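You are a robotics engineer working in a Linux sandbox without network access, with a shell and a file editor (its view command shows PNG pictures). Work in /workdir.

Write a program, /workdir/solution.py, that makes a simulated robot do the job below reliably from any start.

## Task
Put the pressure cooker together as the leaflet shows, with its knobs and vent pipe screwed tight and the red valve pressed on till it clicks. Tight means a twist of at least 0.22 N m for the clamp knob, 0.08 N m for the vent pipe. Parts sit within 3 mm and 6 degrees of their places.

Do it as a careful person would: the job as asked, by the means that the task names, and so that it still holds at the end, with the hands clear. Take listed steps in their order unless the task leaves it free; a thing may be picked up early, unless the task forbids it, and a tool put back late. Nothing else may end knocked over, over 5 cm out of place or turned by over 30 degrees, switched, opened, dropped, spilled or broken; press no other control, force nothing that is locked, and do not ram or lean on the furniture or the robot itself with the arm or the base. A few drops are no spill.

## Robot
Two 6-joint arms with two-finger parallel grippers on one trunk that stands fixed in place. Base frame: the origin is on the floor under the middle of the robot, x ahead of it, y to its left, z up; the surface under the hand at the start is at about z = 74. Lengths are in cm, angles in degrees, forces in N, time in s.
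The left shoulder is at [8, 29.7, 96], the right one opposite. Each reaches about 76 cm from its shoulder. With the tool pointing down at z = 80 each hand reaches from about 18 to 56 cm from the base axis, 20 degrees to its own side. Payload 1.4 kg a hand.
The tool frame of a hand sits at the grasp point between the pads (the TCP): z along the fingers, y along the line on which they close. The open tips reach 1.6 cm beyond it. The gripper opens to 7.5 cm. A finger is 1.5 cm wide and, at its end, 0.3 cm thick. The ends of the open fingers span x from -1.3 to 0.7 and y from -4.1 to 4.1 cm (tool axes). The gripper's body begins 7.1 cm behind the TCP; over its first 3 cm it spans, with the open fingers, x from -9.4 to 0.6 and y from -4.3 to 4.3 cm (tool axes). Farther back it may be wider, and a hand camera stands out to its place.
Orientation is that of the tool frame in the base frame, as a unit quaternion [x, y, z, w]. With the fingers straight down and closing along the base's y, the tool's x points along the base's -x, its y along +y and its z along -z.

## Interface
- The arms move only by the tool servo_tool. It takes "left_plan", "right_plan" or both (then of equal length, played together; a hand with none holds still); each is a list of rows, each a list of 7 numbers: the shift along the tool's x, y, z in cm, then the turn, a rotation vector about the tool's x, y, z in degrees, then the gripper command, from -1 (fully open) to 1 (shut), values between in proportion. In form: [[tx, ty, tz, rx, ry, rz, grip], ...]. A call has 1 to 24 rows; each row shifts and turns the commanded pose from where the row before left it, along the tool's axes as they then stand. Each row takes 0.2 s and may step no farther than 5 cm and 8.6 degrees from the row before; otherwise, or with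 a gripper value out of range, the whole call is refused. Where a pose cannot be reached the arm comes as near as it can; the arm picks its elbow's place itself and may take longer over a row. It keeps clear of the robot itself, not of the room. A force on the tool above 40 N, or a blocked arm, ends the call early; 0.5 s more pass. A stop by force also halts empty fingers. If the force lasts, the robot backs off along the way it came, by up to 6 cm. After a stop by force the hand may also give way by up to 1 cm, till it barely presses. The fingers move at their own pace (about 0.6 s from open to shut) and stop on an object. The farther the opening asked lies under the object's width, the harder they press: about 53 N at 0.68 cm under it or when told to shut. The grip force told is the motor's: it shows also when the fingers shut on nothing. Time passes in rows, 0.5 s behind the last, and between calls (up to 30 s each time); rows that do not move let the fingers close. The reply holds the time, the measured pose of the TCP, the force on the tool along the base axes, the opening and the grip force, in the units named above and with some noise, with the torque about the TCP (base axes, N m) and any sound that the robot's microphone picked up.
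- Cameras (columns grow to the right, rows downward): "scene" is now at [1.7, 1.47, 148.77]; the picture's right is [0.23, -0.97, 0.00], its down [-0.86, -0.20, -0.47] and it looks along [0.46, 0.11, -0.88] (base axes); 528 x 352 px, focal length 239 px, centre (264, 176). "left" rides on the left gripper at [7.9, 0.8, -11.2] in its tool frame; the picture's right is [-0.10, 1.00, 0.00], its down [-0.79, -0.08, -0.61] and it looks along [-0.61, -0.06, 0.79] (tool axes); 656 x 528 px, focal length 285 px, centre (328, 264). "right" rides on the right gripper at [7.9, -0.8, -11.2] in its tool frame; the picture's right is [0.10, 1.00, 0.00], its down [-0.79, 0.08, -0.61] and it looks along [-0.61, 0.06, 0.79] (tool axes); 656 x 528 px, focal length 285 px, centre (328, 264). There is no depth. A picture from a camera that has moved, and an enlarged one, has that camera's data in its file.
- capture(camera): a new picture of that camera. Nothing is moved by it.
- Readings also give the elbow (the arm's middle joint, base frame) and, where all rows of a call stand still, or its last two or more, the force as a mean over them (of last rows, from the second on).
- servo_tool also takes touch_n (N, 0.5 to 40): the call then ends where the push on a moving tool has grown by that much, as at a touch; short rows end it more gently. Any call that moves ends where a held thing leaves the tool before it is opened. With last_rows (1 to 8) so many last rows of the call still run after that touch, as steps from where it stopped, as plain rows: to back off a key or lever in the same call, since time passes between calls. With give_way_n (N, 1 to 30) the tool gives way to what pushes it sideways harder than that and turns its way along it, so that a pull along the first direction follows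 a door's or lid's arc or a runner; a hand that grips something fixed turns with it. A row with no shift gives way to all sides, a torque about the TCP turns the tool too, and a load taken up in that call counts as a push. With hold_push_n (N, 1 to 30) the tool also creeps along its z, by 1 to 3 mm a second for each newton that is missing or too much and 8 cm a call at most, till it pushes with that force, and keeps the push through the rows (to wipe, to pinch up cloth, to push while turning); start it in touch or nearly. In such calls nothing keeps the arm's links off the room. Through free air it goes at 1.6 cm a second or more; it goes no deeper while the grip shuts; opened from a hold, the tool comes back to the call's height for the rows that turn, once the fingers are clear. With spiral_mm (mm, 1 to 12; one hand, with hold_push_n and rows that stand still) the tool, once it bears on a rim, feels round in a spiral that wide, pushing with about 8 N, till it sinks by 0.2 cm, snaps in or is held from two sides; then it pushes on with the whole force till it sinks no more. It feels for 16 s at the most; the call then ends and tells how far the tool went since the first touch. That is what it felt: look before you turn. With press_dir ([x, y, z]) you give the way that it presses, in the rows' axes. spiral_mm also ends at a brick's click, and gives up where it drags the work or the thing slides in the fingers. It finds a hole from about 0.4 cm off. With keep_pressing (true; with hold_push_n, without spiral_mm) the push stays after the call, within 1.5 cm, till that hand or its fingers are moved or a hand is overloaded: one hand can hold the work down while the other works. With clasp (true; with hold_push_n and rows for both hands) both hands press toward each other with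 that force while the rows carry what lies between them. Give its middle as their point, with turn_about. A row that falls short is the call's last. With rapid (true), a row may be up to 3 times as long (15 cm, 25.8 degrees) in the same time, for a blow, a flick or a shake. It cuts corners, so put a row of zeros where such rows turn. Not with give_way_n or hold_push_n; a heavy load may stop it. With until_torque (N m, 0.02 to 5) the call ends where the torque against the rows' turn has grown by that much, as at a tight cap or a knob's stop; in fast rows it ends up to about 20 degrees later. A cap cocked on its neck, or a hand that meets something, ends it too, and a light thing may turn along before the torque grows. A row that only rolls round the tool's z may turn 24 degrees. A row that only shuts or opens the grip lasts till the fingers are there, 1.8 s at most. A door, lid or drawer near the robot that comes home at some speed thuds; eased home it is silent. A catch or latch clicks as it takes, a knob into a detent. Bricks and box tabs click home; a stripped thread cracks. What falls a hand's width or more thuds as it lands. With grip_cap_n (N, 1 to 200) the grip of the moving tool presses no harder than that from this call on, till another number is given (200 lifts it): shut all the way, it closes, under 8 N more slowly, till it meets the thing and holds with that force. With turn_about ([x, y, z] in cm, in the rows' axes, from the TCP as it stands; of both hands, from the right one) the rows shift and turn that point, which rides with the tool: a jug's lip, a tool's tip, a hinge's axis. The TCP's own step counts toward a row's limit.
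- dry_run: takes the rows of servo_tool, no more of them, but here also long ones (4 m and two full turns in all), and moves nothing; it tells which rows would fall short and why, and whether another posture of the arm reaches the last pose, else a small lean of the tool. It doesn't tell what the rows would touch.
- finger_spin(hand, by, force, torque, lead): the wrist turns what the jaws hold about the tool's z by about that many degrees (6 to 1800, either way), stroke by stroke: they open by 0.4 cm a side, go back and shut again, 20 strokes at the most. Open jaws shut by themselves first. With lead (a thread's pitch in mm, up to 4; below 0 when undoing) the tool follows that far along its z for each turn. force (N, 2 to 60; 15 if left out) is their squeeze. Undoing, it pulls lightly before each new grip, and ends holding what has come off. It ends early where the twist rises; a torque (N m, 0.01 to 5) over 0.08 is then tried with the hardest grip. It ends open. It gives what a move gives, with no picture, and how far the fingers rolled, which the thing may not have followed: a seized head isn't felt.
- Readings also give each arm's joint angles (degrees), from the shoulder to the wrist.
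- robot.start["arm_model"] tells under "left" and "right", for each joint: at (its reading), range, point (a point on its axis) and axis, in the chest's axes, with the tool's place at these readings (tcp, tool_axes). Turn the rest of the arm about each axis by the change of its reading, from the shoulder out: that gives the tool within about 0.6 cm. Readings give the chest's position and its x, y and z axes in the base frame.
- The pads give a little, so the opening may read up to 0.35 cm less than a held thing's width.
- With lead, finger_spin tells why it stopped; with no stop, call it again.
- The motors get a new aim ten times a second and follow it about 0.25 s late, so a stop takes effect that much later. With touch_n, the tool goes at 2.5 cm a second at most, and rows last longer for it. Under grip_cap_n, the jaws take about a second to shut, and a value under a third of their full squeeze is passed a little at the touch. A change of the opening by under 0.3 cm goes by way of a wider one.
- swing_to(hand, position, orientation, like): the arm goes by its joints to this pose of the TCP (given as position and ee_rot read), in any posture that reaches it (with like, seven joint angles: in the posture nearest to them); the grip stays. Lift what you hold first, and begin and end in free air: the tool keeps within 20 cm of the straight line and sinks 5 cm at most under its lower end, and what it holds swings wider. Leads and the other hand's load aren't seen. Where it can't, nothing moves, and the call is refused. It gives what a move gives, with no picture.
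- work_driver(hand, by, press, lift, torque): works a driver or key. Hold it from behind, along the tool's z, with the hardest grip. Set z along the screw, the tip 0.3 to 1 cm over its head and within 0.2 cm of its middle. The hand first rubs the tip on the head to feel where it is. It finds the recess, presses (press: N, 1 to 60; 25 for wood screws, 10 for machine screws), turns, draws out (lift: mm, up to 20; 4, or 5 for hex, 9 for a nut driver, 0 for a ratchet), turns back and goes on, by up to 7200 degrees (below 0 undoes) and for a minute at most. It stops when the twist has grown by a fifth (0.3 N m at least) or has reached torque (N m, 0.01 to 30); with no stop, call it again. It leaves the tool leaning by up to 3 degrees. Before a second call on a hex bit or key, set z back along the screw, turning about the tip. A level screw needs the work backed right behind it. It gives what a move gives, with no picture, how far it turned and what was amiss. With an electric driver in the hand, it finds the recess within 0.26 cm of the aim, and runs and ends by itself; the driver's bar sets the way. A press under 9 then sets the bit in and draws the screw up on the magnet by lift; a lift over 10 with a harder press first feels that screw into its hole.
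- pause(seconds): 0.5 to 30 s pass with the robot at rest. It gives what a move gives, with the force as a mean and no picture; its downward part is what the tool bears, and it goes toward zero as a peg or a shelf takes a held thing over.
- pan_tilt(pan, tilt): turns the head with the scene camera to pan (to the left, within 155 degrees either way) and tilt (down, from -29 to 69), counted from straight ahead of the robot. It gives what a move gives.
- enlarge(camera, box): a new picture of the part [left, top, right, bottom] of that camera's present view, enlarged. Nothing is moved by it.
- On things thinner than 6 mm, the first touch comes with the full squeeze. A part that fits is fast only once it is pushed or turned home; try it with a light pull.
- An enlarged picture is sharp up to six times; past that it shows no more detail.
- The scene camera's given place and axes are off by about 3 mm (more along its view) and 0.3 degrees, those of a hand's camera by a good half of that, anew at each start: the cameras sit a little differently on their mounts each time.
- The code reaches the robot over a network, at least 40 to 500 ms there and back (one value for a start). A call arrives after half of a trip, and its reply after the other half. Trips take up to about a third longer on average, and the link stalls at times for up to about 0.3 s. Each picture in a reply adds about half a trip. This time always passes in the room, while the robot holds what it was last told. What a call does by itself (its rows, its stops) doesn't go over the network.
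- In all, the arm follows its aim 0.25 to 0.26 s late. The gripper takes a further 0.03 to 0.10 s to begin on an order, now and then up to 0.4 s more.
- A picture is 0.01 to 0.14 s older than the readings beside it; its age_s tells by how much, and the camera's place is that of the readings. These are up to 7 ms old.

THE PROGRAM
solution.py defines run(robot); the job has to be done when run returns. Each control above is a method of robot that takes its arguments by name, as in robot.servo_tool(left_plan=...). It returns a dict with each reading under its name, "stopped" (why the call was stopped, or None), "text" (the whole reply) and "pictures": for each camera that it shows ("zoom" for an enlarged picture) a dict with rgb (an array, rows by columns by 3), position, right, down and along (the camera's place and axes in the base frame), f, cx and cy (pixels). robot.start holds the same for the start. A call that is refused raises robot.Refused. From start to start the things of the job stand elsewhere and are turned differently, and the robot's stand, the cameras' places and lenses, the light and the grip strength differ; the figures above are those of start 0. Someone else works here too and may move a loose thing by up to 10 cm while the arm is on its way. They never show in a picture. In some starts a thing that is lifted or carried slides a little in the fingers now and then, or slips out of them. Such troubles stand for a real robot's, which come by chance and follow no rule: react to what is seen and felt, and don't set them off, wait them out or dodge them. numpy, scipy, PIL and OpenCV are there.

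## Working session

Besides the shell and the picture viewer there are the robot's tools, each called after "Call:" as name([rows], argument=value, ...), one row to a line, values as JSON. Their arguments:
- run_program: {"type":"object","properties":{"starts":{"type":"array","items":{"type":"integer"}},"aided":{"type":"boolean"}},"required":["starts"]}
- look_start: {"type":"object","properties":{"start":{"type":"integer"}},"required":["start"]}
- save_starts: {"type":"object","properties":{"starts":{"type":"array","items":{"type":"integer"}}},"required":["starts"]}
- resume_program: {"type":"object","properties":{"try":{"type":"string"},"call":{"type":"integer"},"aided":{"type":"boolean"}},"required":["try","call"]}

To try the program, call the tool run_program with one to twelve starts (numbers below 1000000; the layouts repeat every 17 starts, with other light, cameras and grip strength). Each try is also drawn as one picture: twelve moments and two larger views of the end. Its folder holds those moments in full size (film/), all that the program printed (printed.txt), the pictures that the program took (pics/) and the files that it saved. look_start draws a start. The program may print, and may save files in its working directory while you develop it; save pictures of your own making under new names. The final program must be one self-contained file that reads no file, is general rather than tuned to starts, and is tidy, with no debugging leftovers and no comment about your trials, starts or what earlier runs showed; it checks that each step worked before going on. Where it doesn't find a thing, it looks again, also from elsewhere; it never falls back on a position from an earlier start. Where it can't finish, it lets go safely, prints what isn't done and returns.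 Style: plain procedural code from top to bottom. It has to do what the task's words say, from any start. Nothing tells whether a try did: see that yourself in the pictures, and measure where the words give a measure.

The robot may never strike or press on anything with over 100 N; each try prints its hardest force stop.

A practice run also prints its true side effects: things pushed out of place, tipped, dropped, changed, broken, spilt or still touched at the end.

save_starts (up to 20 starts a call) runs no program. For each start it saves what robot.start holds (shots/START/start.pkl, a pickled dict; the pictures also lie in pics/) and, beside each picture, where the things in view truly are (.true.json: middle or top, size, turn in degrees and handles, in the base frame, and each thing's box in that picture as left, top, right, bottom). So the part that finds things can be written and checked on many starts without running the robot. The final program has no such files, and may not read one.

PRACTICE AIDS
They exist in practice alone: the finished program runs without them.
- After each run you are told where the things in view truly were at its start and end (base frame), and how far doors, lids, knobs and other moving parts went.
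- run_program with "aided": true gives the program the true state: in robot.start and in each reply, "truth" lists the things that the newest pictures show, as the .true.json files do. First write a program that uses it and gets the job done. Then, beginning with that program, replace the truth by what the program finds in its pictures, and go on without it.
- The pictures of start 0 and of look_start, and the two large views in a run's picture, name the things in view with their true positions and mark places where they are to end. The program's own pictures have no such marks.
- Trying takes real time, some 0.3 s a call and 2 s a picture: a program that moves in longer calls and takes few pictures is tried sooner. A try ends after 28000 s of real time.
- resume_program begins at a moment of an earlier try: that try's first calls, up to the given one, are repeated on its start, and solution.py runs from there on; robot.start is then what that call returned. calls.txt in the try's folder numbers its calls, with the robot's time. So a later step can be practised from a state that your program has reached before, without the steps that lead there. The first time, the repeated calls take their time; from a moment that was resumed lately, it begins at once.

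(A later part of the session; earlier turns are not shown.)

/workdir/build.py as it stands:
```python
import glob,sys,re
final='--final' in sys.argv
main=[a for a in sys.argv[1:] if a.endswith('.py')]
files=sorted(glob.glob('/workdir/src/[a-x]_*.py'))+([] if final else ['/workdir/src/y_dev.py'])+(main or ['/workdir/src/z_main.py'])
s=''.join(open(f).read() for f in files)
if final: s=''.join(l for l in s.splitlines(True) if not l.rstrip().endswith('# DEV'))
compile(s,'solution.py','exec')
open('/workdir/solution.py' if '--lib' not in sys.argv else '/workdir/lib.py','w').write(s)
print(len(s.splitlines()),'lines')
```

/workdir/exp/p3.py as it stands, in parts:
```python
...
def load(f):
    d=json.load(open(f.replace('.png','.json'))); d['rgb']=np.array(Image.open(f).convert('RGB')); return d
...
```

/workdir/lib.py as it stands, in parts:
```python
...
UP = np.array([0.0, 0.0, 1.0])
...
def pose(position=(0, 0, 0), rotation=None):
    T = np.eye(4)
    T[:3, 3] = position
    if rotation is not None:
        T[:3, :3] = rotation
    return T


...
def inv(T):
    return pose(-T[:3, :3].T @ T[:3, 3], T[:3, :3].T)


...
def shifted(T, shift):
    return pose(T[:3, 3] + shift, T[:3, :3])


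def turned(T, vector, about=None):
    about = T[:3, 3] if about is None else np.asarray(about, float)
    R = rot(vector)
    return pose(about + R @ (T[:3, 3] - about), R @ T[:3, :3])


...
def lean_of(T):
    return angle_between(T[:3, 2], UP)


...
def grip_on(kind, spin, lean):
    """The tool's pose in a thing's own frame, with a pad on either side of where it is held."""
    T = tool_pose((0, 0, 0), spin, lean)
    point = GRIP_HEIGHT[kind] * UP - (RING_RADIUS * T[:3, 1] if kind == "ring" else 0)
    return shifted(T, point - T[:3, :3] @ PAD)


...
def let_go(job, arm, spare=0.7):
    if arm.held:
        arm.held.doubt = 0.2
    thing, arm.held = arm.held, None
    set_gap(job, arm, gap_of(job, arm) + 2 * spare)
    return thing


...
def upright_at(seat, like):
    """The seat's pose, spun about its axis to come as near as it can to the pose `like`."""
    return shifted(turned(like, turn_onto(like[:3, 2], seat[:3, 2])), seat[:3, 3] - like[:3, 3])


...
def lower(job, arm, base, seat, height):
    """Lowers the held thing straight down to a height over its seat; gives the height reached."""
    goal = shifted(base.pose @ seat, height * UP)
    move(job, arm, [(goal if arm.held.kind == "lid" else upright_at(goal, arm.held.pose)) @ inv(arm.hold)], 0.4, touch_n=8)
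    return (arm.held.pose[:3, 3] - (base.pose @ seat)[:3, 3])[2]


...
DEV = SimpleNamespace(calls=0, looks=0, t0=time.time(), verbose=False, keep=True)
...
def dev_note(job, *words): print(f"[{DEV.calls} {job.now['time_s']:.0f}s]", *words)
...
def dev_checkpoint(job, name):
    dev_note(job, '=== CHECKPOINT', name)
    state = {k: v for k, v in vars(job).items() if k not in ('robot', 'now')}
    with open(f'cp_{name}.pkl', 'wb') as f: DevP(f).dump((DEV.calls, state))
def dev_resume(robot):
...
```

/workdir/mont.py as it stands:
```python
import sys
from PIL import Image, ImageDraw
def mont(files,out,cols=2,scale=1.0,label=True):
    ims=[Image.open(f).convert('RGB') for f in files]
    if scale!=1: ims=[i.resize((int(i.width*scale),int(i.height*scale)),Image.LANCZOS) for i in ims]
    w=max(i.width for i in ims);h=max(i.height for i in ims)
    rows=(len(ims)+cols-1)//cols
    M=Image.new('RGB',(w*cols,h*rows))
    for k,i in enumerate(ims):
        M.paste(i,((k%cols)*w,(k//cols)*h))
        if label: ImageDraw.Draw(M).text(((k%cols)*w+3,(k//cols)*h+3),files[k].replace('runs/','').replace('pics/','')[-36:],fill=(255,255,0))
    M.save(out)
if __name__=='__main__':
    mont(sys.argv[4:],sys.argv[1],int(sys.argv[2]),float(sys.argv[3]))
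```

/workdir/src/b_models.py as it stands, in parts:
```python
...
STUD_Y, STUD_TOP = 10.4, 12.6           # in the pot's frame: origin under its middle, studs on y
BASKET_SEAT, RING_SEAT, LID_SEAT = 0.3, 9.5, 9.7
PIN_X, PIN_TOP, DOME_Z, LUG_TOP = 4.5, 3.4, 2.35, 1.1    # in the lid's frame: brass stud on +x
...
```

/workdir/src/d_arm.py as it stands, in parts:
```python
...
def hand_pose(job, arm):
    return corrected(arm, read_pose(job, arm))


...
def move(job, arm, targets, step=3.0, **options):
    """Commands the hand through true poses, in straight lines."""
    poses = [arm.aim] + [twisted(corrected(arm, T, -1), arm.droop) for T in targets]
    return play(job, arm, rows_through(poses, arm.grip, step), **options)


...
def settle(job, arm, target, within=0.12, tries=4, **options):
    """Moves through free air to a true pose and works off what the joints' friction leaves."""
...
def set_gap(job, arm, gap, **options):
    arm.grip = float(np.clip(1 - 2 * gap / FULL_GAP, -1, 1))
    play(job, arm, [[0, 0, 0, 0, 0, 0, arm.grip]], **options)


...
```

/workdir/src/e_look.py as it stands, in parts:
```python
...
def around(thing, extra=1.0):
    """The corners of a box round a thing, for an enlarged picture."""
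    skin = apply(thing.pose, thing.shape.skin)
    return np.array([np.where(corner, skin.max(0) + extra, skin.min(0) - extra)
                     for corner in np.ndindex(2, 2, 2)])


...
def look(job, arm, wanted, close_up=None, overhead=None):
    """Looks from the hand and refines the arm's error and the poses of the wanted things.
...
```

Call:
resume_program(try="011_start2", call=150, aided=true)

```text
start 2: the program ran to its end; ended at 175 s after 5 calls; force stops 0; side effects: cooker knob is still touched; picture: runs/012_start2/film.png
truly, at the start (base frame, cm): pressure cooker pot middle [55.0, 1.6, 81.5], turned -90.0 degrees; steamer basket middle [44.0, -20.4, 79.1], turned -90.0 degrees; sealing ring middle [60.5, -32.4, 76.4], turned -90.0 degrees; pressure cooker lid middle [59.5, 30.1, 77.9], turned -90.0 degrees; pressure weight middle [38.3, 36.4, 76.6], turned -122.0 degrees; clamp knob middle [40.0, 43.3, 76.5], turned 18.0 degrees; clamp knob middle [36.3, 21.4, 76.5], turned 50.0 degrees; vent pipe middle [39.4, 15.5, 77.2], turned -22.0 degrees; safety valve middle [37.5, 11.6, 76.1], turned 140.0 degrees; draining board middle [53.0, -0.4, 75.0], turned -90.0 degrees
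truly, at the end (base frame, cm): pressure cooker pot middle [49.0, 5.9, 81.5], turned -90.0 degrees; sealing ring middle [49.0, 5.9, 85.1], turned -67.0 degrees; pressure cooker lid middle [49.0, 6.0, 87.6], turned -90.0 degrees; pressure weight middle [38.3, 36.4, 76.6], turned -122.0 degrees; clamp knob middle [49.0, 16.3, 88.0], turned -22.0 degrees; clamp knob middle [36.3, 21.4, 76.5], turned 50.0 degrees; vent pipe middle [39.4, 15.5, 77.2], turned -22.0 degrees; safety valve middle [37.5, 11.6, 76.1], turned 140.0 degrees; draining board middle [53.0, -0.4, 75.0], turned -90.0 degrees; cooker leaflet middle [84.2, -4.5, 87.3], turned -90.0 degrees
, 'size': [3.6, 3.6, 2.6], 'yaw': -22.0, 'tilt': 0, 'foot_top_z': [88.5, 91.1]}
     {'name': 'clamp knob', 'centre': [36.3, 21.4, 76.5], 'size': [3.6, 3.6, 2.6], 'yaw': 50.0, 'tilt': 0, 'foot_top_z': [75.2, 77.8]}
[153 175s] call 6 [48.87 16.63 89.  ] F [-0.7  0.4 -1.3] T [ 0.07  0.03 -0.01] gap 3.46 stopped in row 6 (left hand): the force on the tool changed by as much as was asked; the commanded pose now lies on the row's line, as far along as the tool got ["stopped in row 6 (left hand): the force on the tool changed by as much as was asked; the commanded pose now lies on the row's line, as far along as the tool got"]
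lower 0.5347707115178508
[155 175s] look OK 2 hand [ 0.04 -0.02  0.02] [-0.02 -0.06 -0.04] pot:0.78/319 ring:0.28/61 lid:0.75/547 knob:0.79/204 board:0.80/104
[155 175s] knob rel seat [ 0.21 -0.09  0.55] lean 0.253892902148097
     {'name': 'pressure cooker pot', 'centre': [49.0, 5.9, 81.5], 'size': [25.6, 18.2, 12.6], 'yaw': -90.0, 'tilt': 0, 'foot_top_z': [75.2, 87.8]}
     {'name': 'clamp knob', 'centre': [49.0, 16.3, 88.0], 'size': [3.6, 3.6, 2.6], 'yaw': -22.0, 'tilt': 0, 'foot_top_z': [86.7, 89.3]}
     {'name': 'clamp knob', 'centre': [36.3, 21.4, 76.5], 'size': [3.6, 3.6, 2.6], 'yaw': 50.0, 'tilt': 0, 'foot_top_z': [75.2, 77.8]}
taken
-150 -7.8 1.03 [-17.42  52.21  48.76  93.07   8.16 149.11]
-135 -4.1 1.2 [-17.13  50.81  51.13  89.6   11.43 134.55]
-120 -0.4 1.39 [-16.88  48.94  54.34  84.97  13.98 119.66]
-105 2.1 1.44 [-16.67  46.77  58.06  79.51  15.61 104.45]
-90 3.6 1.44 [-16.52  44.49  62.    73.59  16.19  89.01]
-75 5.1 1.45 [-16.45  42.28  65.85  67.68  15.66  73.5 ]
-60 6.0 1.46 [-16.45  40.29  69.36  62.19  14.03  58.06]
-45 6.6 1.45 [-16.54  38.61  72.32  57.52  11.43  42.83]
-30 7.1 1.42 [-16.7   37.32  74.62  53.96   8.05  27.83]
-15 7.5 1.43 [-16.92  36.45  76.15  51.72   4.12  13.04]
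0 7.6 1.3 [-17.19  36.03  76.89  50.89  -0.1   -1.66]
15 7.6 1.18 [-17.5   36.06  76.79  51.53  -4.32 -16.38]
30 7.4 1.17 [-17.81  36.55  75.86  53.6   -8.25 -31.27]
45 7.0 1.28 [-18.1   37.51  74.12  57.01 -11.63 -46.42]
60 6.4 1.42 [-18.36  38.92  71.62  61.57 -14.19 -61.86]
75 5.3 1.43 [-18.57  40.72  68.48  66.98 -15.75 -77.52]
90 3.8 1.48 [-18.71  42.82  64.88  72.84 -16.18 -93.27]
105 2.3 1.54 [ -18.77   45.09   61.03   78.72  -15.47 -108.91]
120 -1.6 1.51 [ -18.76   47.34   57.2    84.18  -13.69 -124.28]
135 -5.3 1.41 [ -18.66   49.43   53.66   88.87  -11.   -139.3 ]
150 -9.0 1.3 [ -18.5    51.17   50.67   92.5    -7.61 -153.93]
```

```bash
cd /workdir && cat > exp/s1.py <<'E'


def run(robot):
    job = dev_resume(robot)
    L, R = job.arms["left"], job.arms["right"]
    T = job.things; pot = T["pot"]; knob = L.held
    seat = pose([0, STUD_Y, LID_SEAT + LUG_TOP])
    DEV.verbose = True
    def rep():
        look(job, L, [knob, pot], around(knob, 1.5))
        dev_note(job, 'knob rel seat', (inv(pot.pose @ seat) @ knob.pose)[:3, 3], 'lean', round(lean_of(knob.pose), 1))
        for o in job.now['truth']:
            if ('knob' in o['name'] and o['centre'][2] > 80) or 'pot' in o['name']: print('    ', {k: v for k, v in o.items() if k not in ('size', 'name')})
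    def turn(a, drop=0.0, **kw):
        H = hand_pose(job, L); c = (pot.pose @ seat)[:3, 3]
        n = int(abs(a) / 8) + 1
        return move(job, L, [shifted(turned(H, a * (k + 1) / n * UP, c), -drop * (k + 1) / n * UP) for k in range(n)], 3.0, **kw)
    print('lower', lower(job, L, pot, seat, 0.0))
    rep()
    turn(-90, 0.2, until_torque=0.25); rep()
    for k in range(7):
        let_go(job, L, 0.5)
        turn(170)
        look(job, L, [knob, pot], around(knob, 1.5))
        H = hand_pose(job, L)
        G = inv(L.hold)
        want = upright_at(knob.pose, H @ L.hold) @ G
        settle(job, L, want)
        set_gap(job, L, 0); L.held = knob; L.hold = inv(hand_pose(job, L)) @ knob.pose
        s = turn(-170, 0.2, until_torque=0.25); rep()
        if s: break
E
python3 build.py exp/s1.py
```

```text
1200 lines
```

Call:
resume_program(try="011_start2", call=150, aided=true)

```text
start 2: the program ran to its end; ended at 296 s after 76 calls; force stops 0; side effects: cooker knob is still touched; picture: runs/013_start2/film.png
truly, at the start (base frame, cm): pressure cooker pot middle [55.0, 1.6, 81.5], turned -90.0 degrees; steamer basket middle [44.0, -20.4, 79.1], turned -90.0 degrees; sealing ring middle [60.5, -32.4, 76.4], turned -90.0 degrees; pressure cooker lid middle [59.5, 30.1, 77.9], turned -90.0 degrees; pressure weight middle [38.3, 36.4, 76.6], turned -122.0 degrees; clamp knob middle [40.0, 43.3, 76.5], turned 18.0 degrees; clamp knob middle [36.3, 21.4, 76.5], turned 50.0 degrees; vent pipe middle [39.4, 15.5, 77.2], turned -22.0 degrees; safety valve middle [37.5, 11.6, 76.1], turned 140.0 degrees; draining board middle [53.0, -0.4, 75.0], turned -90.0 degrees
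truly, at the end (base frame, cm): pressure cooker pot middle [49.7, 6.4, 81.5], turned -97.0 degrees; sealing ring middle [49.8, 6.4, 85.1], turned -74.0 degrees; pressure cooker lid middle [49.7, 6.5, 87.6], turned -97.0 degrees; pressure weight middle [38.3, 36.4, 76.6], turned -122.0 degrees; clamp knob middle [51.0, 16.7, 87.6], turned 142.0 degrees; clamp knob middle [36.3, 21.4, 76.5], turned 50.0 degrees; vent pipe middle [39.4, 15.5, 77.2], turned -22.0 degrees; safety valve middle [37.5, 11.6, 76.1], turned 140.0 degrees; draining board middle [53.0, -0.4, 75.0], turned -90.0 degrees; cooker leaflet middle [84.2, -4.5, 87.3], turned -90.0 degrees
(0.17) lid:0.77/309(0.17) knob:0.86/207 knob:0.81/63 vent:0.80/139 valve:0.75/113 board:0.80/122
[207 263s] knob rel seat [-0.02 -0.14  0.28] lean 0.9
     {'centre': [49.5, 6.2, 81.5], 'yaw': -96.0, 'tilt': 0, 'foot_top_z': [75.2, 87.8]}
     {'centre': [50.7, 16.6, 87.7], 'yaw': 122.0, 'tilt': 0, 'foot_top_z': [86.4, 89.0]}
[208 265s] call 1 [50.79 17.19 88.57] F [-1.7  0.1 -1.1] T [-0.04 -0.02  0.  ] gap 4.42  
[209 270s] call 23 [50.52 15.97 88.56] F [ 0.7 -0.9  0.2] T [-0.02  0.   -0.02] gap 4.42  
[211 270s] look OK 2 hand [-0.01  0.01 -0.01] [-0.28 -0.09 -0.05] pot:0.83/28 lid:0.67/382 weight:0.78/47 knob:0.81/245(0.39) knob:0.81/65 vent:0.81/30 board:0.84/176
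[212 272s] call 1 [50.09 16.11 88.37] F [ 2.2 -2.1 -0.4] T [ 0.04  0.02 -0.02] gap 4.42  
[213 273s] call 1 [50.22 15.97 88.49] F [ 0.   0.5 -0.5] T [-0.02 -0.01  0.01] gap 4.42  
[214 274s] call 1 [50.23 16.02 88.51] F [-1.4  1.  -0.6] T [-0.04 -0.09  0.02] gap 3.48  
[215 279s] call 22 [51.03 17.37 88.44] F [-1.  -0.3  0.8] T [-0.07  0.08  0.05] gap 3.46  
[217 279s] look OK 2 hand [ 0.05  0.01 -0.02] [ 0.17 -0.15 -0.01] pot:0.81/395(0.14) ring:0.36/27(0.14) lid:0.78/307(0.14) knob:0.85/213 knob:0.82/63 vent:0.81/142 valve:0.74/114 board:0.83/116
[217 279s] knob rel seat [ 0.   -0.17  0.21] lean 0.7
     {'centre': [49.6, 6.3, 81.5], 'yaw': -97.0, 'tilt': 0, 'foot_top_z': [75.2, 87.8]}
     {'centre': [50.8, 16.6, 87.7], 'yaw': -48.0, 'tilt': 0, 'foot_top_z': [86.4, 89.0]}
[218 281s] call 1 [51.14 17.37 88.49] F [-1.5  0.6 -1.1] T [0.04 0.01 0.  ] gap 4.47  
[219 286s] call 23 [50.64 15.92 88.52] F [ 2.5 -0.2  0.7] T [ 0.02  0.01 -0.03] gap 4.47  
[221 286s] look OK 2 hand [-0.05  0.01 -0.06] [-0.19 -0.05 -0.08] pot:0.82/24 lid:0.66/388 weight:0.76/46 knob:0.85/255(0.33) knob:0.82/65 vent:0.78/23 board:0.85/171
[222 288s] call 1 [50.38 16.02 88.25] F [ 2.2 -0.2 -0.3] T [-0.02  0.02 -0.02] gap 4.47  
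[223 289s] call 1 [50.38 16.01 88.27] F [2.5 0.2 0.7] T [-0.02  0.01 -0.02] gap 3.51  
[224 295s] call 22 [51.2  17.51 88.15] F [-4.4 -0.1  0. ] T [-0.05 -0.05  0.08] gap 3.48  
[226 295s] look OK 2 hand [ 0.07  0.   -0.  ] [ 0.09 -0.13 -0.04] pot:0.80/399(0.16) ring:0.44/24(0.16) lid:0.78/271(0.16) knob:0.86/209 knob:0.84/63 vent:0.80/137 valve:0.74/111 board:0.83/115
[226 295s] knob rel seat [-0.   -0.17  0.14] lean 0.6
     {'centre': [49.7, 6.4, 81.5], 'yaw': -97.0, 'tilt': 0, 'foot_top_z': [75.2, 87.8]}
     {'centre': [51.0, 16.7, 87.6], 'yaw': 142.0, 'tilt': 0, 'foot_top_z': [86.3, 88.9]}
```

```bash
cd /workdir && cut -c1-260 $(ls -d runs/*/ | tail -1)printed.txt
```

```text
[151 174s] call 7 [48.87 16.65 89.03] F [-2.3  0.  -2.1] T [ 0.13 -0.06  0.  ] gap 3.46 stopped in row 7 (left hand): the force on the tool changed by as much as was asked; the commanded pose now lies on the row's line, as far along as the tool got ["stopped i
lower 0.573037260432713
[153 174s] look OK 2 hand [ 0.02 -0.04  0.01] [ 0.07 -0.02 -0.04] pot:0.80/320 ring:0.23/61 lid:0.75/550 knob:0.80/205 board:0.79/106
[153 174s] knob rel seat [ 0.21 -0.08  0.56] lean 0.0
     {'centre': [49.0, 5.9, 81.5], 'yaw': -90.0, 'tilt': 0, 'foot_top_z': [75.2, 87.8]}
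     {'centre': [49.0, 16.3, 88.0], 'yaw': -22.0, 'tilt': 0, 'foot_top_z': [86.7, 89.3]}
[154 178s] call 12 [49.2  16.61 88.96] F [-3.8  1.3  0.2] T [-0.13 -0.44  0.02] gap 3.46  
[156 178s] look OK 2 hand [ 0.25 -0.05  0.09] [ 0.29 -0.56 -0.09] pot:0.82/361(0.11) ring:0.28/9(0.11) lid:0.76/332(0.11) knob:0.86/206(0.29) knob:0.80/60 vent:0.81/137 valve:0.72/113 board:0.80/128
[156 178s] knob rel seat [-0.05 -0.17  0.55] lean 0.8
     {'centre': [49.0, 6.0, 81.5], 'yaw': -91.0, 'tilt': 0, 'foot_top_z': [75.2, 87.8]}
     {'centre': [49.3, 16.4, 88.0], 'yaw': -112.0, 'tilt': 0, 'foot_top_z': [86.7, 89.3]}
[157 180s] call 1 [49.42 16.6  89.06] F [-1.8 -0.3 -0.2] T [ 0.04 -0.04 -0.01] gap 4.47  
[158 185s] call 22 [49.01 16.14 89.14] F [-2.9  1.5 -0.9] T [-0.01 -0.02 -0.01] gap 4.47  
[160 185s] look OK 2 hand [0.13 0.09 0.05] [-0.36 -0.43  0.14] pot:0.84/40 lid:0.66/386 weight:0.77/46 knob:0.81/244(0.35) knob:0.84/65 vent:0.84/45 board:0.85/181
[161 187s] call 1 [48.86 16.2  89.05] F [ 1.1 -0.1  0. ] T [ 0.01  0.02 -0.03] gap 4.47  
[162 188s] call 1 [48.84 16.23 88.92] F [ 0.  -0.6  0.1] T [-0.02 -0.03 -0.02] gap 4.47  
[163 189s] call 1 [48.8  16.32 88.91] F [ 2.4 -1.1 -0.1] T [-0.04 -0.03  0.  ] gap 4.47  
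[164 190s] call 1 [49.05 16.23 89.09] F [-1.5  0.3  0. ] T [-0.01  0.   -0.01] gap 4.47  
[165 191s] call 1 [49.03 16.34 89.2 ] F [ 4.5 -0.5  3.5] T [0.12 0.37 0.04] gap 3.48  
[166 196s] call 22 [49.59 16.67 89.1 ] F [0.5 0.1 2.4] T [-0.03  0.41  0.04] gap 3.48  
[168 196s] look OK 2 hand [0.14 0.12 0.06] [ 0.13 -0.48  0.19] pot:0.81/386(0.14) ring:0.30/10(0.13) lid:0.77/321(0.14) knob:0.86/202 knob:0.82/62 vent:0.80/135 valve:0.75/113 board:0.79/128
[168 196s] knob rel seat [-0.03 -0.14  0.5 ] lean 1.0
     {'centre': [49.1, 6.1, 81.5], 'yaw': -92.0, 'tilt': 0, 'foot_top_z': [75.2, 87.8]}
     {'centre': [49.5, 16.4, 88.0], 'yaw': 79.0, 'tilt': 0, 'foot_top_z': [86.6, 89.3]}
[169 198s] call 1 [49.74 16.8  89.03] F [-1.8  1.   0.1] T [ 0.02 -0.05  0.01] gap 4.47  
[170 204s] call 23 [49.43 16.2  89.08] F [-1.8  0.6 -0.1] T [-0.03 -0.01  0.  ] gap 4.47  
[172 204s] look OK 2 hand [0.06 0.11 0.02] [-0.33 -0.34  0.07] pot:0.83/35 lid:0.65/379 weight:0.76/46 knob:0.82/244(0.31) knob:0.83/64 vent:0.82/39 board:0.84/182
[173 206s] call 1 [49.29 16.27 89.07] F [-0.1  0.4 -0.5] T [-0.02 -0.01  0.01] gap 4.47  
[174 206s] call 1 [48.98 16.26 89.01] F [ 0.  -1.   0.4] T [ 0.   -0.01 -0.01] gap 4.47  
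[175 207s] call 1 [49.18 16.17 89.19] F [-2.8  1.4 -0.3] T [-0.02 -0.05 -0.01] gap 4.47  
[176 208s] call 1 [49.19 16.23 89.2 ] F [-0.2  0.5  0.6] T [0.   0.03 0.05] gap 3.41  
[177 214s] call 22 [49.94 16.91 89.18] F [4.1 0.  3. ] T [-0.1   0.51  0.07] gap 3.41  
[179 214s] look OK 2 hand [ 0.1   0.06 -0.01] [ 0.17 -0.22  0.06] pot:0.82/393(0.17) ring:0.36/19(0.17) lid:0.76/328(0.17) knob:0.85/202 knob:0.83/60 vent:0.80/135 valve:0.72/113 board:0.81/126
[179 214s] knob rel seat [-0.04 -0.15  0.45] lean 0.8
     {'centre': [49.2, 6.1, 81.5], 'yaw': -93.0, 'tilt': 0, 'foot_top_z': [75.2, 87.8]}
     {'centre': [49.8, 16.5, 87.9], 'yaw': -90.0, 'tilt': 0, 'foot_top_z': [86.6, 89.2]}
[180 216s] call 1 [49.97 16.93 89.13] F [-1.3  0.8  0.1] T [ 0.04 -0.03  0.03] gap 4.39  
[181 221s] call 23 [49.76 16.08 89.25] F [ 1.1 -0.8  0.3] T [ 0.01  0.   -0.02] gap 4.39  
[183 221s] look OK 2 hand [0.04 0.08 0.01] [-0.26 -0.12  0.09] pot:0.83/31 lid:0.66/380 weight:0.78/46 knob:0.81/243(0.32) knob:0.83/65 vent:0.84/34 board:0.85/179
[184 223s] call 1 [49.43 16.15 89.13] F [ 2.5 -0.5 -0.1] T [-0.03  0.   -0.01] gap 4.39  
[185 224s] call 1 [49.47 16.16 89.13] F [-0.8  1.5  0. ] T [-0.16 -0.12 -0.05] gap 3.46  
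[186 229s] call 22 [50.27 17.   89.02] F [-0.8 -0.1  0.6] T [0.08 0.49 0.07] gap 3.46  
[188 229s] look OK 2 hand [0.1  0.1  0.06] [ 0.19 -0.26  0.15] pot:0.81/398(0.14) ring:0.34/22(0.14) lid:0.76/321(0.14) knob:0.86/205(0.10) knob:0.82/61 vent:0.81/139 valve:0.74/114 board:0.81/125
[188 229s] knob rel seat [-0.01 -0.15  0.39] lean 0.9
     {'centre': [49.3, 6.1, 81.5], 'yaw': -94.0, 'tilt': 0, 'foot_top_z': [75.2, 87.8]}
     {'centre': [50.1, 16.5, 87.8], 'yaw': 100.0, 'tilt': 0, 'foot_top_z': [86.5, 89.1]}
[189 231s] call 1 [50.37 17.04 89.06] F [-2.6  0.4 -0.1] T [ 0.01 -0.03 -0.01] gap 4.47  
[190 237s] call 23 [50.03 15.96 89.22] F [-1.8  0.2 -0.1] T [-0.01  0.   -0.03] gap 4.47  
[192 237s] look OK 2 hand [0.01 0.03 0.03] [-0.3  -0.19  0.02] pot:0.85/31 lid:0.66/376 weight:0.74/46 knob:0.80/244(0.28) knob:0.83/63 vent:0.86/35 board:0.84/182
[193 238s] call 1 [49.67 16.05 88.9 ] F [ 3.1 -0.7  0.7] T [-0.01  0.02 -0.03] gap 4.47  
[194 240s] call 1 [49.68 16.08 88.9 ] F [ 1.8 -1.3  0.4] T [ 0.03  0.28 -0.03] gap 3.48  
[195 245s] call 22 [50.51 17.17 88.77] F [-3.   1.1 -0.3] T [-0.02  0.09  0.05] gap 3.48  
[197 245s] look OK 2 hand [0.09 0.01 0.02] [ 0.18 -0.21  0.07] pot:0.81/395(0.13) ring:0.25/14(0.13) lid:0.77/291(0.13) knob:0.86/199(0.14) knob:0.82/60 vent:0.81/138 valve:0.72/113 board:0.80/124
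[197 245s] knob rel seat [-0.01 -0.14  0.33] lean 0.9
     {'centre': [49.4, 6.1, 81.5], 'yaw': -95.0, 'tilt': 0, 'foot_top_z': [75.2, 87.8]}
     {'centre': [50.3, 16.5, 87.8], 'yaw': -69.0, 'tilt': 0, 'foot_top_z': [86.5, 89.1]}
[198 247s] call 1 [50.66 17.14 88.76] F [-1.9  0.3  0.3] T [ 0.03 -0.01 -0.01] gap 4.47  
[199 252s] call 22 [50.08 15.9  88.91] F [-0.7  1.5  0.1] T [-0.02  0.    0.  ] gap 4.47  
[201 252s] look OK 2 hand [0.03 0.04 0.04] [-0.3  -0.18  0.03] pot:0.84/30 lid:0.65/379 weight:0.78/46 knob:0.81/243(0.27) knob:0.84/65 vent:0.81/39 board:0.85/178
[202 254s] call 1 [49.98 15.98 89.  ] F [-1.8  1.1  0.3] T [-0.01  0.02 -0.01] gap 4.47  
[203 255s] call 1 [49.89 15.98 88.76] F [-2.   1.2 -0.2] T [-0.04 -0.02  0.  ] gap 4.47  
[204 256s] call 1 [49.95 16.04 88.76] F [ 3.  -1.1  4.1] T [ 0.05  0.04 -0.02] gap 3.41  
[205 263s] call 22 [50.81 17.21 88.64] F [-3.1  2.   0.7] T [-0.31 -0.03  0.05] gap 3.41  
[207 263s] look OK 2 hand [0.09 0.09 0.05] [ 0.12 -0.25  0.18] pot:0.82/409(0.17) ring:0.40/25(0.17) lid:0.77/309(0.17) knob:0.86/207 knob:0.81/63 vent:0.80/139 valve:0.75/113 board:0.80/122
[207 263s] knob rel seat [-0.02 -0.14  0.28] lean 0.9
     {'centre': [49.5, 6.2, 81.5], 'yaw': -96.0, 'tilt': 0, 'foot_top_z': [75.2, 87.8]}
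     {'centre': [50.7, 16.6, 87.7], 'yaw': 122.0, 'tilt': 0, 'foot_top_z': [86.4, 89.0]}
[208 265s] call 1 [50.79 17.19 88.57] F [-1.7  0.1 -1.1] T [-0.04 -0.02  0.  ] gap 4.42  
[209 270s] call 23 [50.52 15.97 88.56] F [ 0.7 -0.9  0.2] T [-0.02  0.   -0.02] gap 4.42  
[211 270s] look OK 2 hand [-0.01  0.01 -0.01] [-0.28 -0.09 -0.05] pot:0.83/28 lid:0.67/382 weight:0.78/47 knob:0.81/245(0.39) knob:0.81/65 vent:0.81/30 board:0.84/176
[212 272s] call 1 [50.09 16.11 88.37] F [ 2.2 -2.1 -0.4] T [ 0.04  0.02 -0.02] gap 4.42  
[213 273s] call 1 [50.22 15.97 88.49] F [ 0.   0.5 -0.5] T [-0.02 -0.01  0.01] gap 4.42  
[214 274s] call 1 [50.23 16.02 88.51] F [-1.4  1.  -0.6] T [-0.04 -0.09  0.02] gap 3.48  
[215 279s] call 22 [51.03 17.37 88.44] F [-1.  -0.3  0.8] T [-0.07  0.08  0.05] gap 3.46  
[217 279s] look OK 2 hand [ 0.05  0.01 -0.02] [ 0.17 -0.15 -0.01] pot:0.81/395(0.14) ring:0.36/27(0.14) lid:0.78/307(0.14) knob:0.85/213 knob:0.82/63 vent:0.81/142 valve:0.74/114 board:0.83/116
[217 279s] knob rel seat [ 0.   -0.17  0.21] lean 0.7
     {'centre': [49.6, 6.3, 81.5], 'yaw': -97.0, 'tilt': 0, 'foot_top_z': [75.2, 87.8]}
     {'centre': [50.8, 16.6, 87.7], 'yaw': -48.0, 'tilt': 0, 'foot_top_z': [86.4, 89.0]}
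[218 281s] call 1 [51.14 17.37 88.49] F [-1.5  0.6 -1.1] T [0.04 0.01 0.  ] gap 4.47  
[219 286s] call 23 [50.64 15.92 88.52] F [ 2.5 -0.2  0.7] T [ 0.02  0.01 -0.03] gap 4.47  
[221 286s] look OK 2 hand [-0.05  0.01 -0.06] [-0.19 -0.05 -0.08] pot:0.82/24 lid:0.66/388 weight:0.76/46 knob:0.85/255(0.33) knob:0.82/65 vent:0.78/23 board:0.85/171
[222 288s] call 1 [50.38 16.02 88.25] F [ 2.2 -0.2 -0.3] T [-0.02  0.02 -0.02] gap 4.47  
[223 289s] call 1 [50.38 16.01 88.27] F [2.5 0.2 0.7] T [-0.02  0.01 -0.02] gap 3.51  
[224 295s] call 22 [51.2  17.51 88.15] F [-4.4 -0.1  0. ] T [-0.05 -0.05  0.08] gap 3.48  
[226 295s] look OK 2 hand [ 0.07  0.   -0.  ] [ 0.09 -0.13 -0.04] pot:0.80/399(0.16) ring:0.44/24(0.16) lid:0.78/271(0.16) knob:0.86/209 knob:0.84/63 vent:0.80/137 valve:0.74/111 board:0.83/115
[226 295s] knob rel seat [-0.   -0.17  0.14] lean 0.6
     {'centre': [49.7, 6.4, 81.5], 'yaw': -97.0, 'tilt': 0, 'foot_top_z': [75.2, 87.8]}
     {'centre': [51.0, 16.7, 87.6], 'yaw': 142.0, 'tilt': 0, 'foot_top_z': [86.3, 88.9]}
```

```bash
cd /workdir
cat > exp/s1.py <<'E'


def run(robot):
    job = dev_resume(robot)
    L, R = job.arms["left"], job.arms["right"]
    T = job.things; pot = T["pot"]; knob = L.held
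    seat = pose([0, STUD_Y, LID_SEAT + LUG_TOP])
    DEV.verbose = True
    def rep():
        look(job, L, [knob, pot], around(knob, 1.5))
        dev_note(job, 'knob rel seat', (inv(pot.pose @ seat) @ knob.pose)[:3, 3], 'lean', round(lean_of(knob.pose), 1))
        print('    ', [(o['centre'], o['yaw']) for o in job.now['truth'] if ('knob' in o['name'] and o['centre'][2] > 80) or 'pot' in o['name']])
    def turn(a, shift, deg=8, **kw):
        H = hand_pose(job, L); c = knob.pose[:3, 3]
        n = int(abs(a) / deg) + 1
        return move(job, L, [shifted(turned(H, a * (k + 1) / n * UP, c), shift * (k + 1) / n) for k in range(n)], 3.0, **kw)
    print('lower', lower(job, L, pot, seat, 0.0))
    rep()
    home = knob.pose[:3, 3].copy()
    turn(-90, -0.1 * UP, until_torque=0.25); rep()
    for k in range(14):
        let_go(job, L, 0.5)
        turn(180, 0 * UP)
        look(job, L, [knob, pot], around(knob, 1.5))
        H = hand_pose(job, L)
        G = grip_on("knob", 0, 15)
        want = upright_at(knob.pose, H @ inv(G)) @ G
        settle(job, L, want, 0.2)
        set_gap(job, L, 0); L.held = knob; L.hold = inv(hand_pose(job, L)) @ knob.pose
        dev_checkpoint(job, f"s{k}")
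        s = turn(-180, (home - knob.pose[:3, 3]) * [1, 1, 0] - 0.1 * UP, until_torque=0.25); rep()
        if s: break
    dev_checkpoint(job, "tight")
E
python3 build.py exp/s1.py
```

```text
1202 lines
```

Call:
resume_program(try="011_start2", call=150, aided=true)

```text
start 2: the program ran to its end; ended at 391 s after 124 calls; force stops 0; side effects: cooker knob is still touched; picture: runs/014_start2/film.png
truly, at the start (base frame, cm): pressure cooker pot middle [55.0, 1.6, 81.5], turned -90.0 degrees; steamer basket middle [44.0, -20.4, 79.1], turned -90.0 degrees; sealing ring middle [60.5, -32.4, 76.4], turned -90.0 degrees; pressure cooker lid middle [59.5, 30.1, 77.9], turned -90.0 degrees; pressure weight middle [38.3, 36.4, 76.6], turned -122.0 degrees; clamp knob middle [40.0, 43.3, 76.5], turned 18.0 degrees; clamp knob middle [36.3, 21.4, 76.5], turned 50.0 degrees; vent pipe middle [39.4, 15.5, 77.2], turned -22.0 degrees; safety valve middle [37.5, 11.6, 76.1], turned 140.0 degrees; draining board middle [53.0, -0.4, 75.0], turned -90.0 degrees
truly, at the end (base frame, cm): pressure cooker pot middle [49.2, 6.7, 81.5], turned -94.0 degrees; sealing ring middle [49.3, 6.7, 85.1], turned -70.0 degrees; pressure cooker lid middle [49.3, 6.9, 88.1], turned -94.0 degrees; pressure weight middle [38.2, 36.4, 76.6], turned -122.0 degrees; clamp knob middle [49.9, 17.0, 87.3], turned 160.0 degrees; clamp knob middle [36.3, 21.4, 76.5], turned 50.0 degrees; vent pipe middle [39.4, 15.5, 77.2], turned -21.0 degrees; safety valve middle [37.5, 11.6, 76.1], turned 140.0 degrees; draining board middle [53.0, -0.4, 75.0], turned -90.0 degrees; cooker leaflet middle [84.2, -4.5, 87.3], turned -90.0 degrees
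254 356s] call 23 [49.58 16.9  88.38] F [4.4 0.8 4.3] T [0.1  0.85 0.03] gap 3.46  
[256 356s] look OK 2 hand [ 0.04  0.06 -0.05] [ 0.24 -0.06  0.18] pot:0.83/370 ring:0.30/13 lid:0.78/251 knob:0.86/211(0.13) knob:0.83/62 vent:0.81/132 valve:0.70/111 board:0.81/127
[256 356s] knob rel seat [-0.03 -0.13 -0.12] lean 0.9
     [([49.1, 6.6, 81.5], -92.0), ([49.5, 17.0, 87.3], 83.0)]
[257 359s] call 1 [49.67 17.03 88.33] F [-1.   0.7  0.4] T [-0.02  0.02 -0.02] gap 4.47  
[258 364s] call 24 [49.56 16.74 88.44] F [-2.1  0.8  0.7] T [-0.03 -0.01 -0.05] gap 4.47  
[260 364s] look OK 2 hand [-0.03 -0.01  0.03] [-0.28 -0.13 -0.17] pot:0.86/29 lid:0.75/356 weight:0.77/41 knob:0.79/251(0.36) knob:0.82/59 vent:0.72/13 board:0.86/177
[261 367s] call 1 [49.6  16.82 88.55] F [-0.9  0.8 -1.4] T [-0.06  0.01  0.01] gap 4.47  
[262 368s] call 1 [49.48 16.95 88.59] F [ 0.  -0.1  0.3] T [ 0.04  0.11 -0.03] gap 3.43  
[262 368s] === CHECKPOINT s11
[263 373s] call 23 [49.59 17.06 88.55] F [-2.8  3.6 -0.2] T [-0.17 -0.38  0.11] gap 3.43  
[265 373s] look OK 3 hand [0.06 0.06 0.03] [ 0.37 -0.09  0.19] pot:0.81/395 ring:0.41/17 lid:0.76/284 knob:0.85/208(0.27) knob:0.83/62 vent:0.81/139 valve:0.69/114 board:0.80/124
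[265 373s] knob rel seat [-0.01 -0.12 -0.15] lean 1.1
     [([49.1, 6.7, 81.5], -93.0), ([49.5, 17.1, 87.3], -94.0)]
[266 376s] call 1 [49.56 16.84 88.6 ] F [-0.9  1.1 -0.5] T [ 0.05  0.   -0.01] gap 4.45  
[267 381s] call 23 [49.84 17.09 88.73] F [ 0.3 -0.6 -0.4] T [-0.02 -0.02 -0.01] gap 4.45  
[269 381s] look OK 2 hand [ 0.04 -0.07  0.01] [-0.22  0.13 -0.16] pot:0.85/25 lid:0.68/343 weight:0.77/50 knob:0.80/250(0.27) knob:0.84/62 vent:0.59/11 board:0.85/185
[270 384s] call 1 [49.63 16.96 88.31] F [ 1.9  0.  -0.3] T [-0.03  0.03 -0.01] gap 4.45  
[271 385s] call 1 [49.53 17.02 88.32] F [-2.7  0.7 -0.1] T [-0.02  0.13 -0.05] gap 3.43  
[271 385s] === CHECKPOINT s12
[272 391s] call 23 [49.93 17.07 88.34] F [0.4 2.  0.3] T [-0.39 -0.1  -0.09] gap 3.41 stopped in row 15 (left hand): the torque grew by the amount asked; the commanded pose is now the measured one ['stopped in row 15 (left hand): the torque grew by the amount asked; the commanded pose is now the measured one']
[274 391s] look OK 2 hand [ 0.04 -0.04 -0.17] [ 0.15 -0.14 -0.11] pot:0.77/326 ring:0.51/27 lid:0.62/503 knob:0.80/200(0.21) valve:0.63/35 board:0.82/142
[274 391s] knob rel seat [ 0.22 -0.17 -0.31] lean 0.4
     [([49.2, 6.7, 81.5], -94.0), ([49.9, 17.0, 87.3], 160.0)]
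[274 391s] === CHECKPOINT tight
```

```bash
cd /workdir && grep -v "call 1 \|look OK" $(ls -d runs/*/ | tail -1)printed.txt | cut -c1-200
```

```text
[151 174s] call 7 [48.91 16.6  89.04] F [-2.4  0.4 -2.3] T [ 0.03 -0.19 -0.03] gap 3.46 stopped in row 7 (left hand): the force on the tool changed by as much as was asked; the commanded pose now lies
lower 0.5804508848796104
[153 174s] knob rel seat [ 0.21 -0.09  0.56] lean 0.1
     [([49.0, 5.9, 81.5], -91.0), ([49.1, 16.3, 88.0], -22.0)]
[154 178s] call 12 [49.57 16.68 89.02] F [ 4.7 -2.   4.1] T [0.24 0.5  0.03] gap 3.46  
[156 178s] knob rel seat [-0.04 -0.17  0.55] lean 0.7
     [([49.2, 6.1, 81.5], -93.0), ([49.6, 16.5, 88.0], -111.0)]
[158 186s] call 24 [49.24 16.   89.07] F [-2.2  1.2 -0.4] T [-0.06  0.   -0.06] gap 4.47  
[162 189s] === CHECKPOINT s0
[163 194s] call 23 [49.68 16.78 89.16] F [-2.5  2.5  0.7] T [-0.21 -0.01  0.05] gap 3.46  
[165 194s] knob rel seat [-0.02 -0.13  0.51] lean 1.0
     [([49.2, 6.1, 81.5], -93.0), ([49.6, 16.5, 88.0], 69.0)]
[167 201s] call 23 [49.45 15.89 89.24] F [-2.8  1.2  0. ] T [-0.03  0.01  0.01] gap 4.47  
[171 204s] === CHECKPOINT s1
[172 210s] call 23 [49.63 16.75 89.03] F [ 0.7  1.5 -0.1] T [-0.14  0.16  0.04] gap 3.48  
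[174 210s] knob rel seat [-0.03 -0.14  0.44] lean 1.0
     [([49.1, 6.1, 81.5], -92.0), ([49.5, 16.5, 87.9], -109.0)]
[176 217s] call 23 [49.16 15.95 89.15] F [-2.1  0.8 -0.7] T [-0.06 -0.01 -0.02] gap 4.47  
[180 220s] === CHECKPOINT s2
[181 226s] call 23 [49.56 16.76 89.16] F [1.5 1.1 0.9] T [-0.04  0.58  0.07] gap 3.48  
[183 226s] knob rel seat [-0.02 -0.12  0.39] lean 1.1
     [([49.1, 6.2, 81.5], -92.0), ([49.5, 16.6, 87.8], 72.0)]
[185 233s] call 23 [49.26 16.16 89.14] F [-1.7  1.1 -1. ] T [ 0.03 -0.01  0.  ] gap 4.47  
[190 237s] === CHECKPOINT s3
[191 242s] call 23 [49.44 16.66 89.1 ] F [ 1.8 -0.3  0.5] T [0.   0.69 0.03] gap 3.48  
[193 242s] knob rel seat [-0.02 -0.15  0.32] lean 0.9
     [([49.1, 6.2, 81.5], -92.0), ([49.4, 16.6, 87.8], -107.0)]
[195 250s] call 24 [49.34 16.28 89.36] F [-2.1  0.4 -0.7] T [ 0.   -0.02 -0.02] gap 4.47  
[199 253s] === CHECKPOINT s4
[200 258s] call 23 [49.63 16.85 89.06] F [-1.3  2.7 -0.1] T [-0.12  0.39  0.05] gap 3.48  
[202 258s] knob rel seat [-0.   -0.11  0.27] lean 1.3
     [([49.1, 6.3, 81.5], -92.0), ([49.5, 16.7, 87.7], 74.0)]
[204 266s] call 24 [49.44 16.59 89.19] F [ 0.8  0.2 -0.5] T [ 0.   -0.04 -0.01] gap 4.47  
[208 269s] === CHECKPOINT s5
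[209 274s] call 23 [49.49 16.84 88.73] F [1.9 1.  2.4] T [-0.19  0.06  0.04] gap 3.48  
[211 274s] knob rel seat [-0.01 -0.11  0.2 ] lean 1.0
     [([49.0, 6.4, 81.5], -92.0), ([49.4, 16.8, 87.6], -105.0)]
[213 281s] call 24 [49.23 16.54 88.84] F [-3.   0.2 -0.3] T [-0.03 -0.01  0.02] gap 4.5  
[217 285s] === CHECKPOINT s6
[218 290s] call 23 [49.41 16.82 88.8 ] F [-2.6  2.7  0. ] T [-0.19 -0.3   0.04] gap 3.48  
[220 290s] knob rel seat [-0.01 -0.11  0.13] lean 1.1
     [([49.0, 6.5, 81.5], -92.0), ([49.3, 16.9, 87.6], 75.0)]
[222 298s] call 24 [49.38 16.85 88.89] F [-2.4  0.7 -0.2] T [-0.01  0.01 -0.01] gap 4.47  
[226 301s] === CHECKPOINT s7
[227 307s] call 23 [49.47 16.83 88.83] F [0.3 1.5 0.4] T [-0.05  0.46  0.04] gap 3.48  
[229 307s] knob rel seat [-0.   -0.13  0.05] lean 1.1
     [([49.0, 6.5, 81.5], -92.0), ([49.4, 16.9, 87.5], -104.0)]
[231 314s] call 24 [49.52 16.8  88.9 ] F [-0.5  0.6 -0.5] T [0.02 0.   0.01] gap 4.47  
[235 317s] === CHECKPOINT s8
[236 322s] call 23 [49.46 16.88 88.77] F [-3.2  2.4 -0.2] T [-0.23 -0.37  0.05] gap 3.48  
[238 322s] knob rel seat [-0.01 -0.12  0.02] lean 0.9
     [([49.1, 6.5, 81.5], -92.0), ([49.4, 16.9, 87.5], 76.0)]
[240 330s] call 24 [49.35 16.91 88.93] F [-2.4  0.8 -1. ] T [-0.01  0.   -0.04] gap 4.47  
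[244 334s] === CHECKPOINT s9
[245 339s] call 23 [49.54 17.05 88.68] F [1.9 2.3 2.4] T [-0.21  0.05  0.01] gap 3.48  
[247 339s] knob rel seat [ 0.01 -0.1  -0.04] lean 1.2
     [([49.1, 6.6, 81.5], -92.0), ([49.4, 17.0, 87.4], -103.0)]
[249 347s] call 24 [49.68 17.05 88.64] F [ 1.8 -1.1  0.1] T [-0.01  0.01 -0.04] gap 4.47  
[253 351s] === CHECKPOINT s10
[254 356s] call 23 [49.58 16.9  88.38] F [4.4 0.8 4.3] T [0.1  0.85 0.03] gap 3.46  
[256 356s] knob rel seat [-0.03 -0.13 -0.12] lean 0.9
     [([49.1, 6.6, 81.5], -92.0), ([49.5, 17.0, 87.3], 83.0)]
[258 364s] call 24 [49.56 16.74 88.44] F [-2.1  0.8  0.7] T [-0.03 -0.01 -0.05] gap 4.47  
[262 368s] === CHECKPOINT s11
[263 373s] call 23 [49.59 17.06 88.55] F [-2.8  3.6 -0.2] T [-0.17 -0.38  0.11] gap 3.43  
[265 373s] knob rel seat [-0.01 -0.12 -0.15] lean 1.1
     [([49.1, 6.7, 81.5], -93.0), ([49.5, 17.1, 87.3], -94.0)]
[267 381s] call 23 [49.84 17.09 88.73] F [ 0.3 -0.6 -0.4] T [-0.02 -0.02 -0.01] gap 4.45  
[271 385s] === CHECKPOINT s12
[272 391s] call 23 [49.93 17.07 88.34] F [0.4 2.  0.3] T [-0.39 -0.1  -0.09] gap 3.41 stopped in row 15 (left hand): the torque grew by the amount asked; the commanded pose is now the measured one ['s
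[274 391s] knob rel seat [ 0.22 -0.17 -0.31] lean 0.4
     [([49.2, 6.7, 81.5], -94.0), ([49.9, 17.0, 87.3], 160.0)]
[274 391s] === CHECKPOINT tight
```

```bash
cd /workdir
ls runs/014_start2/looks | tail -4; ls runs/014_start2/film; python3 mont.py /tmp/m.png 1 1 runs/014_start2/looks/0256_left.jpg runs/014_start2/looks/0274_left.jpg; python3 - <<'E'
import pickle
for n in (229,238,247,256,265,274):
    v,t,tr,T=pickle.load(open(f'/workdir/runs/014_start2/looks/{n:04d}.pkl','rb'))
    print(n,[(o['name'][-4:],o['centre'],o['tilt'],o['foot_top_z']) for o in tr if o['centre'][2]>83 and 'leaf' not in o['name']])
E
```

```text
0269.pkl
0269_left.jpg
0274.pkl
0274_left.jpg
00_172s.png
01_186s.png
02_210s.png
03_226s.png
04_242s.png
05_258s.png
06_290s.png
07_307s.png
08_325s.png
09_342s.png
10_385s.png
11_391s.png
229 [('ring', [49.1, 6.5, 85.1], 0, [84.7, 85.5]), (' lid', [49.1, 6.6, 87.6], 0, [84.9, 90.4]), ('knob', [49.4, 16.9, 87.5], 0, [86.2, 88.8])]
238 [('ring', [49.2, 6.5, 85.1], 0, [84.7, 85.5]), (' lid', [49.1, 6.6, 87.6], 0, [84.9, 90.4]), ('knob', [49.4, 16.9, 87.5], 0, [86.2, 88.8])]
247 [('ring', [49.1, 6.6, 85.1], 0, [84.7, 85.5]), (' lid', [49.1, 6.7, 87.6], 0, [84.9, 90.4]), ('knob', [49.4, 17.0, 87.4], 0, [86.1, 88.7])]
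256 [('ring', [49.2, 6.6, 85.1], 0, [84.7, 85.5]), (' lid', [49.1, 6.7, 87.6], 0, [84.9, 90.4]), ('knob', [49.5, 17.0, 87.3], 0, [86.0, 88.6])]
265 [('ring', [49.2, 6.7, 85.1], 0, [84.7, 85.6]), (' lid', [49.1, 6.8, 87.8], 1, [84.8, 90.7]), ('knob', [49.5, 17.1, 87.3], 0, [86.0, 88.6])]
274 [('ring', [49.3, 6.7, 85.1], 0, [84.7, 85.5]), (' lid', [49.3, 6.9, 88.1], 3, [84.8, 91.4]), ('knob', [49.9, 17.0, 87.3], 0, [86.0, 88.6])]
```

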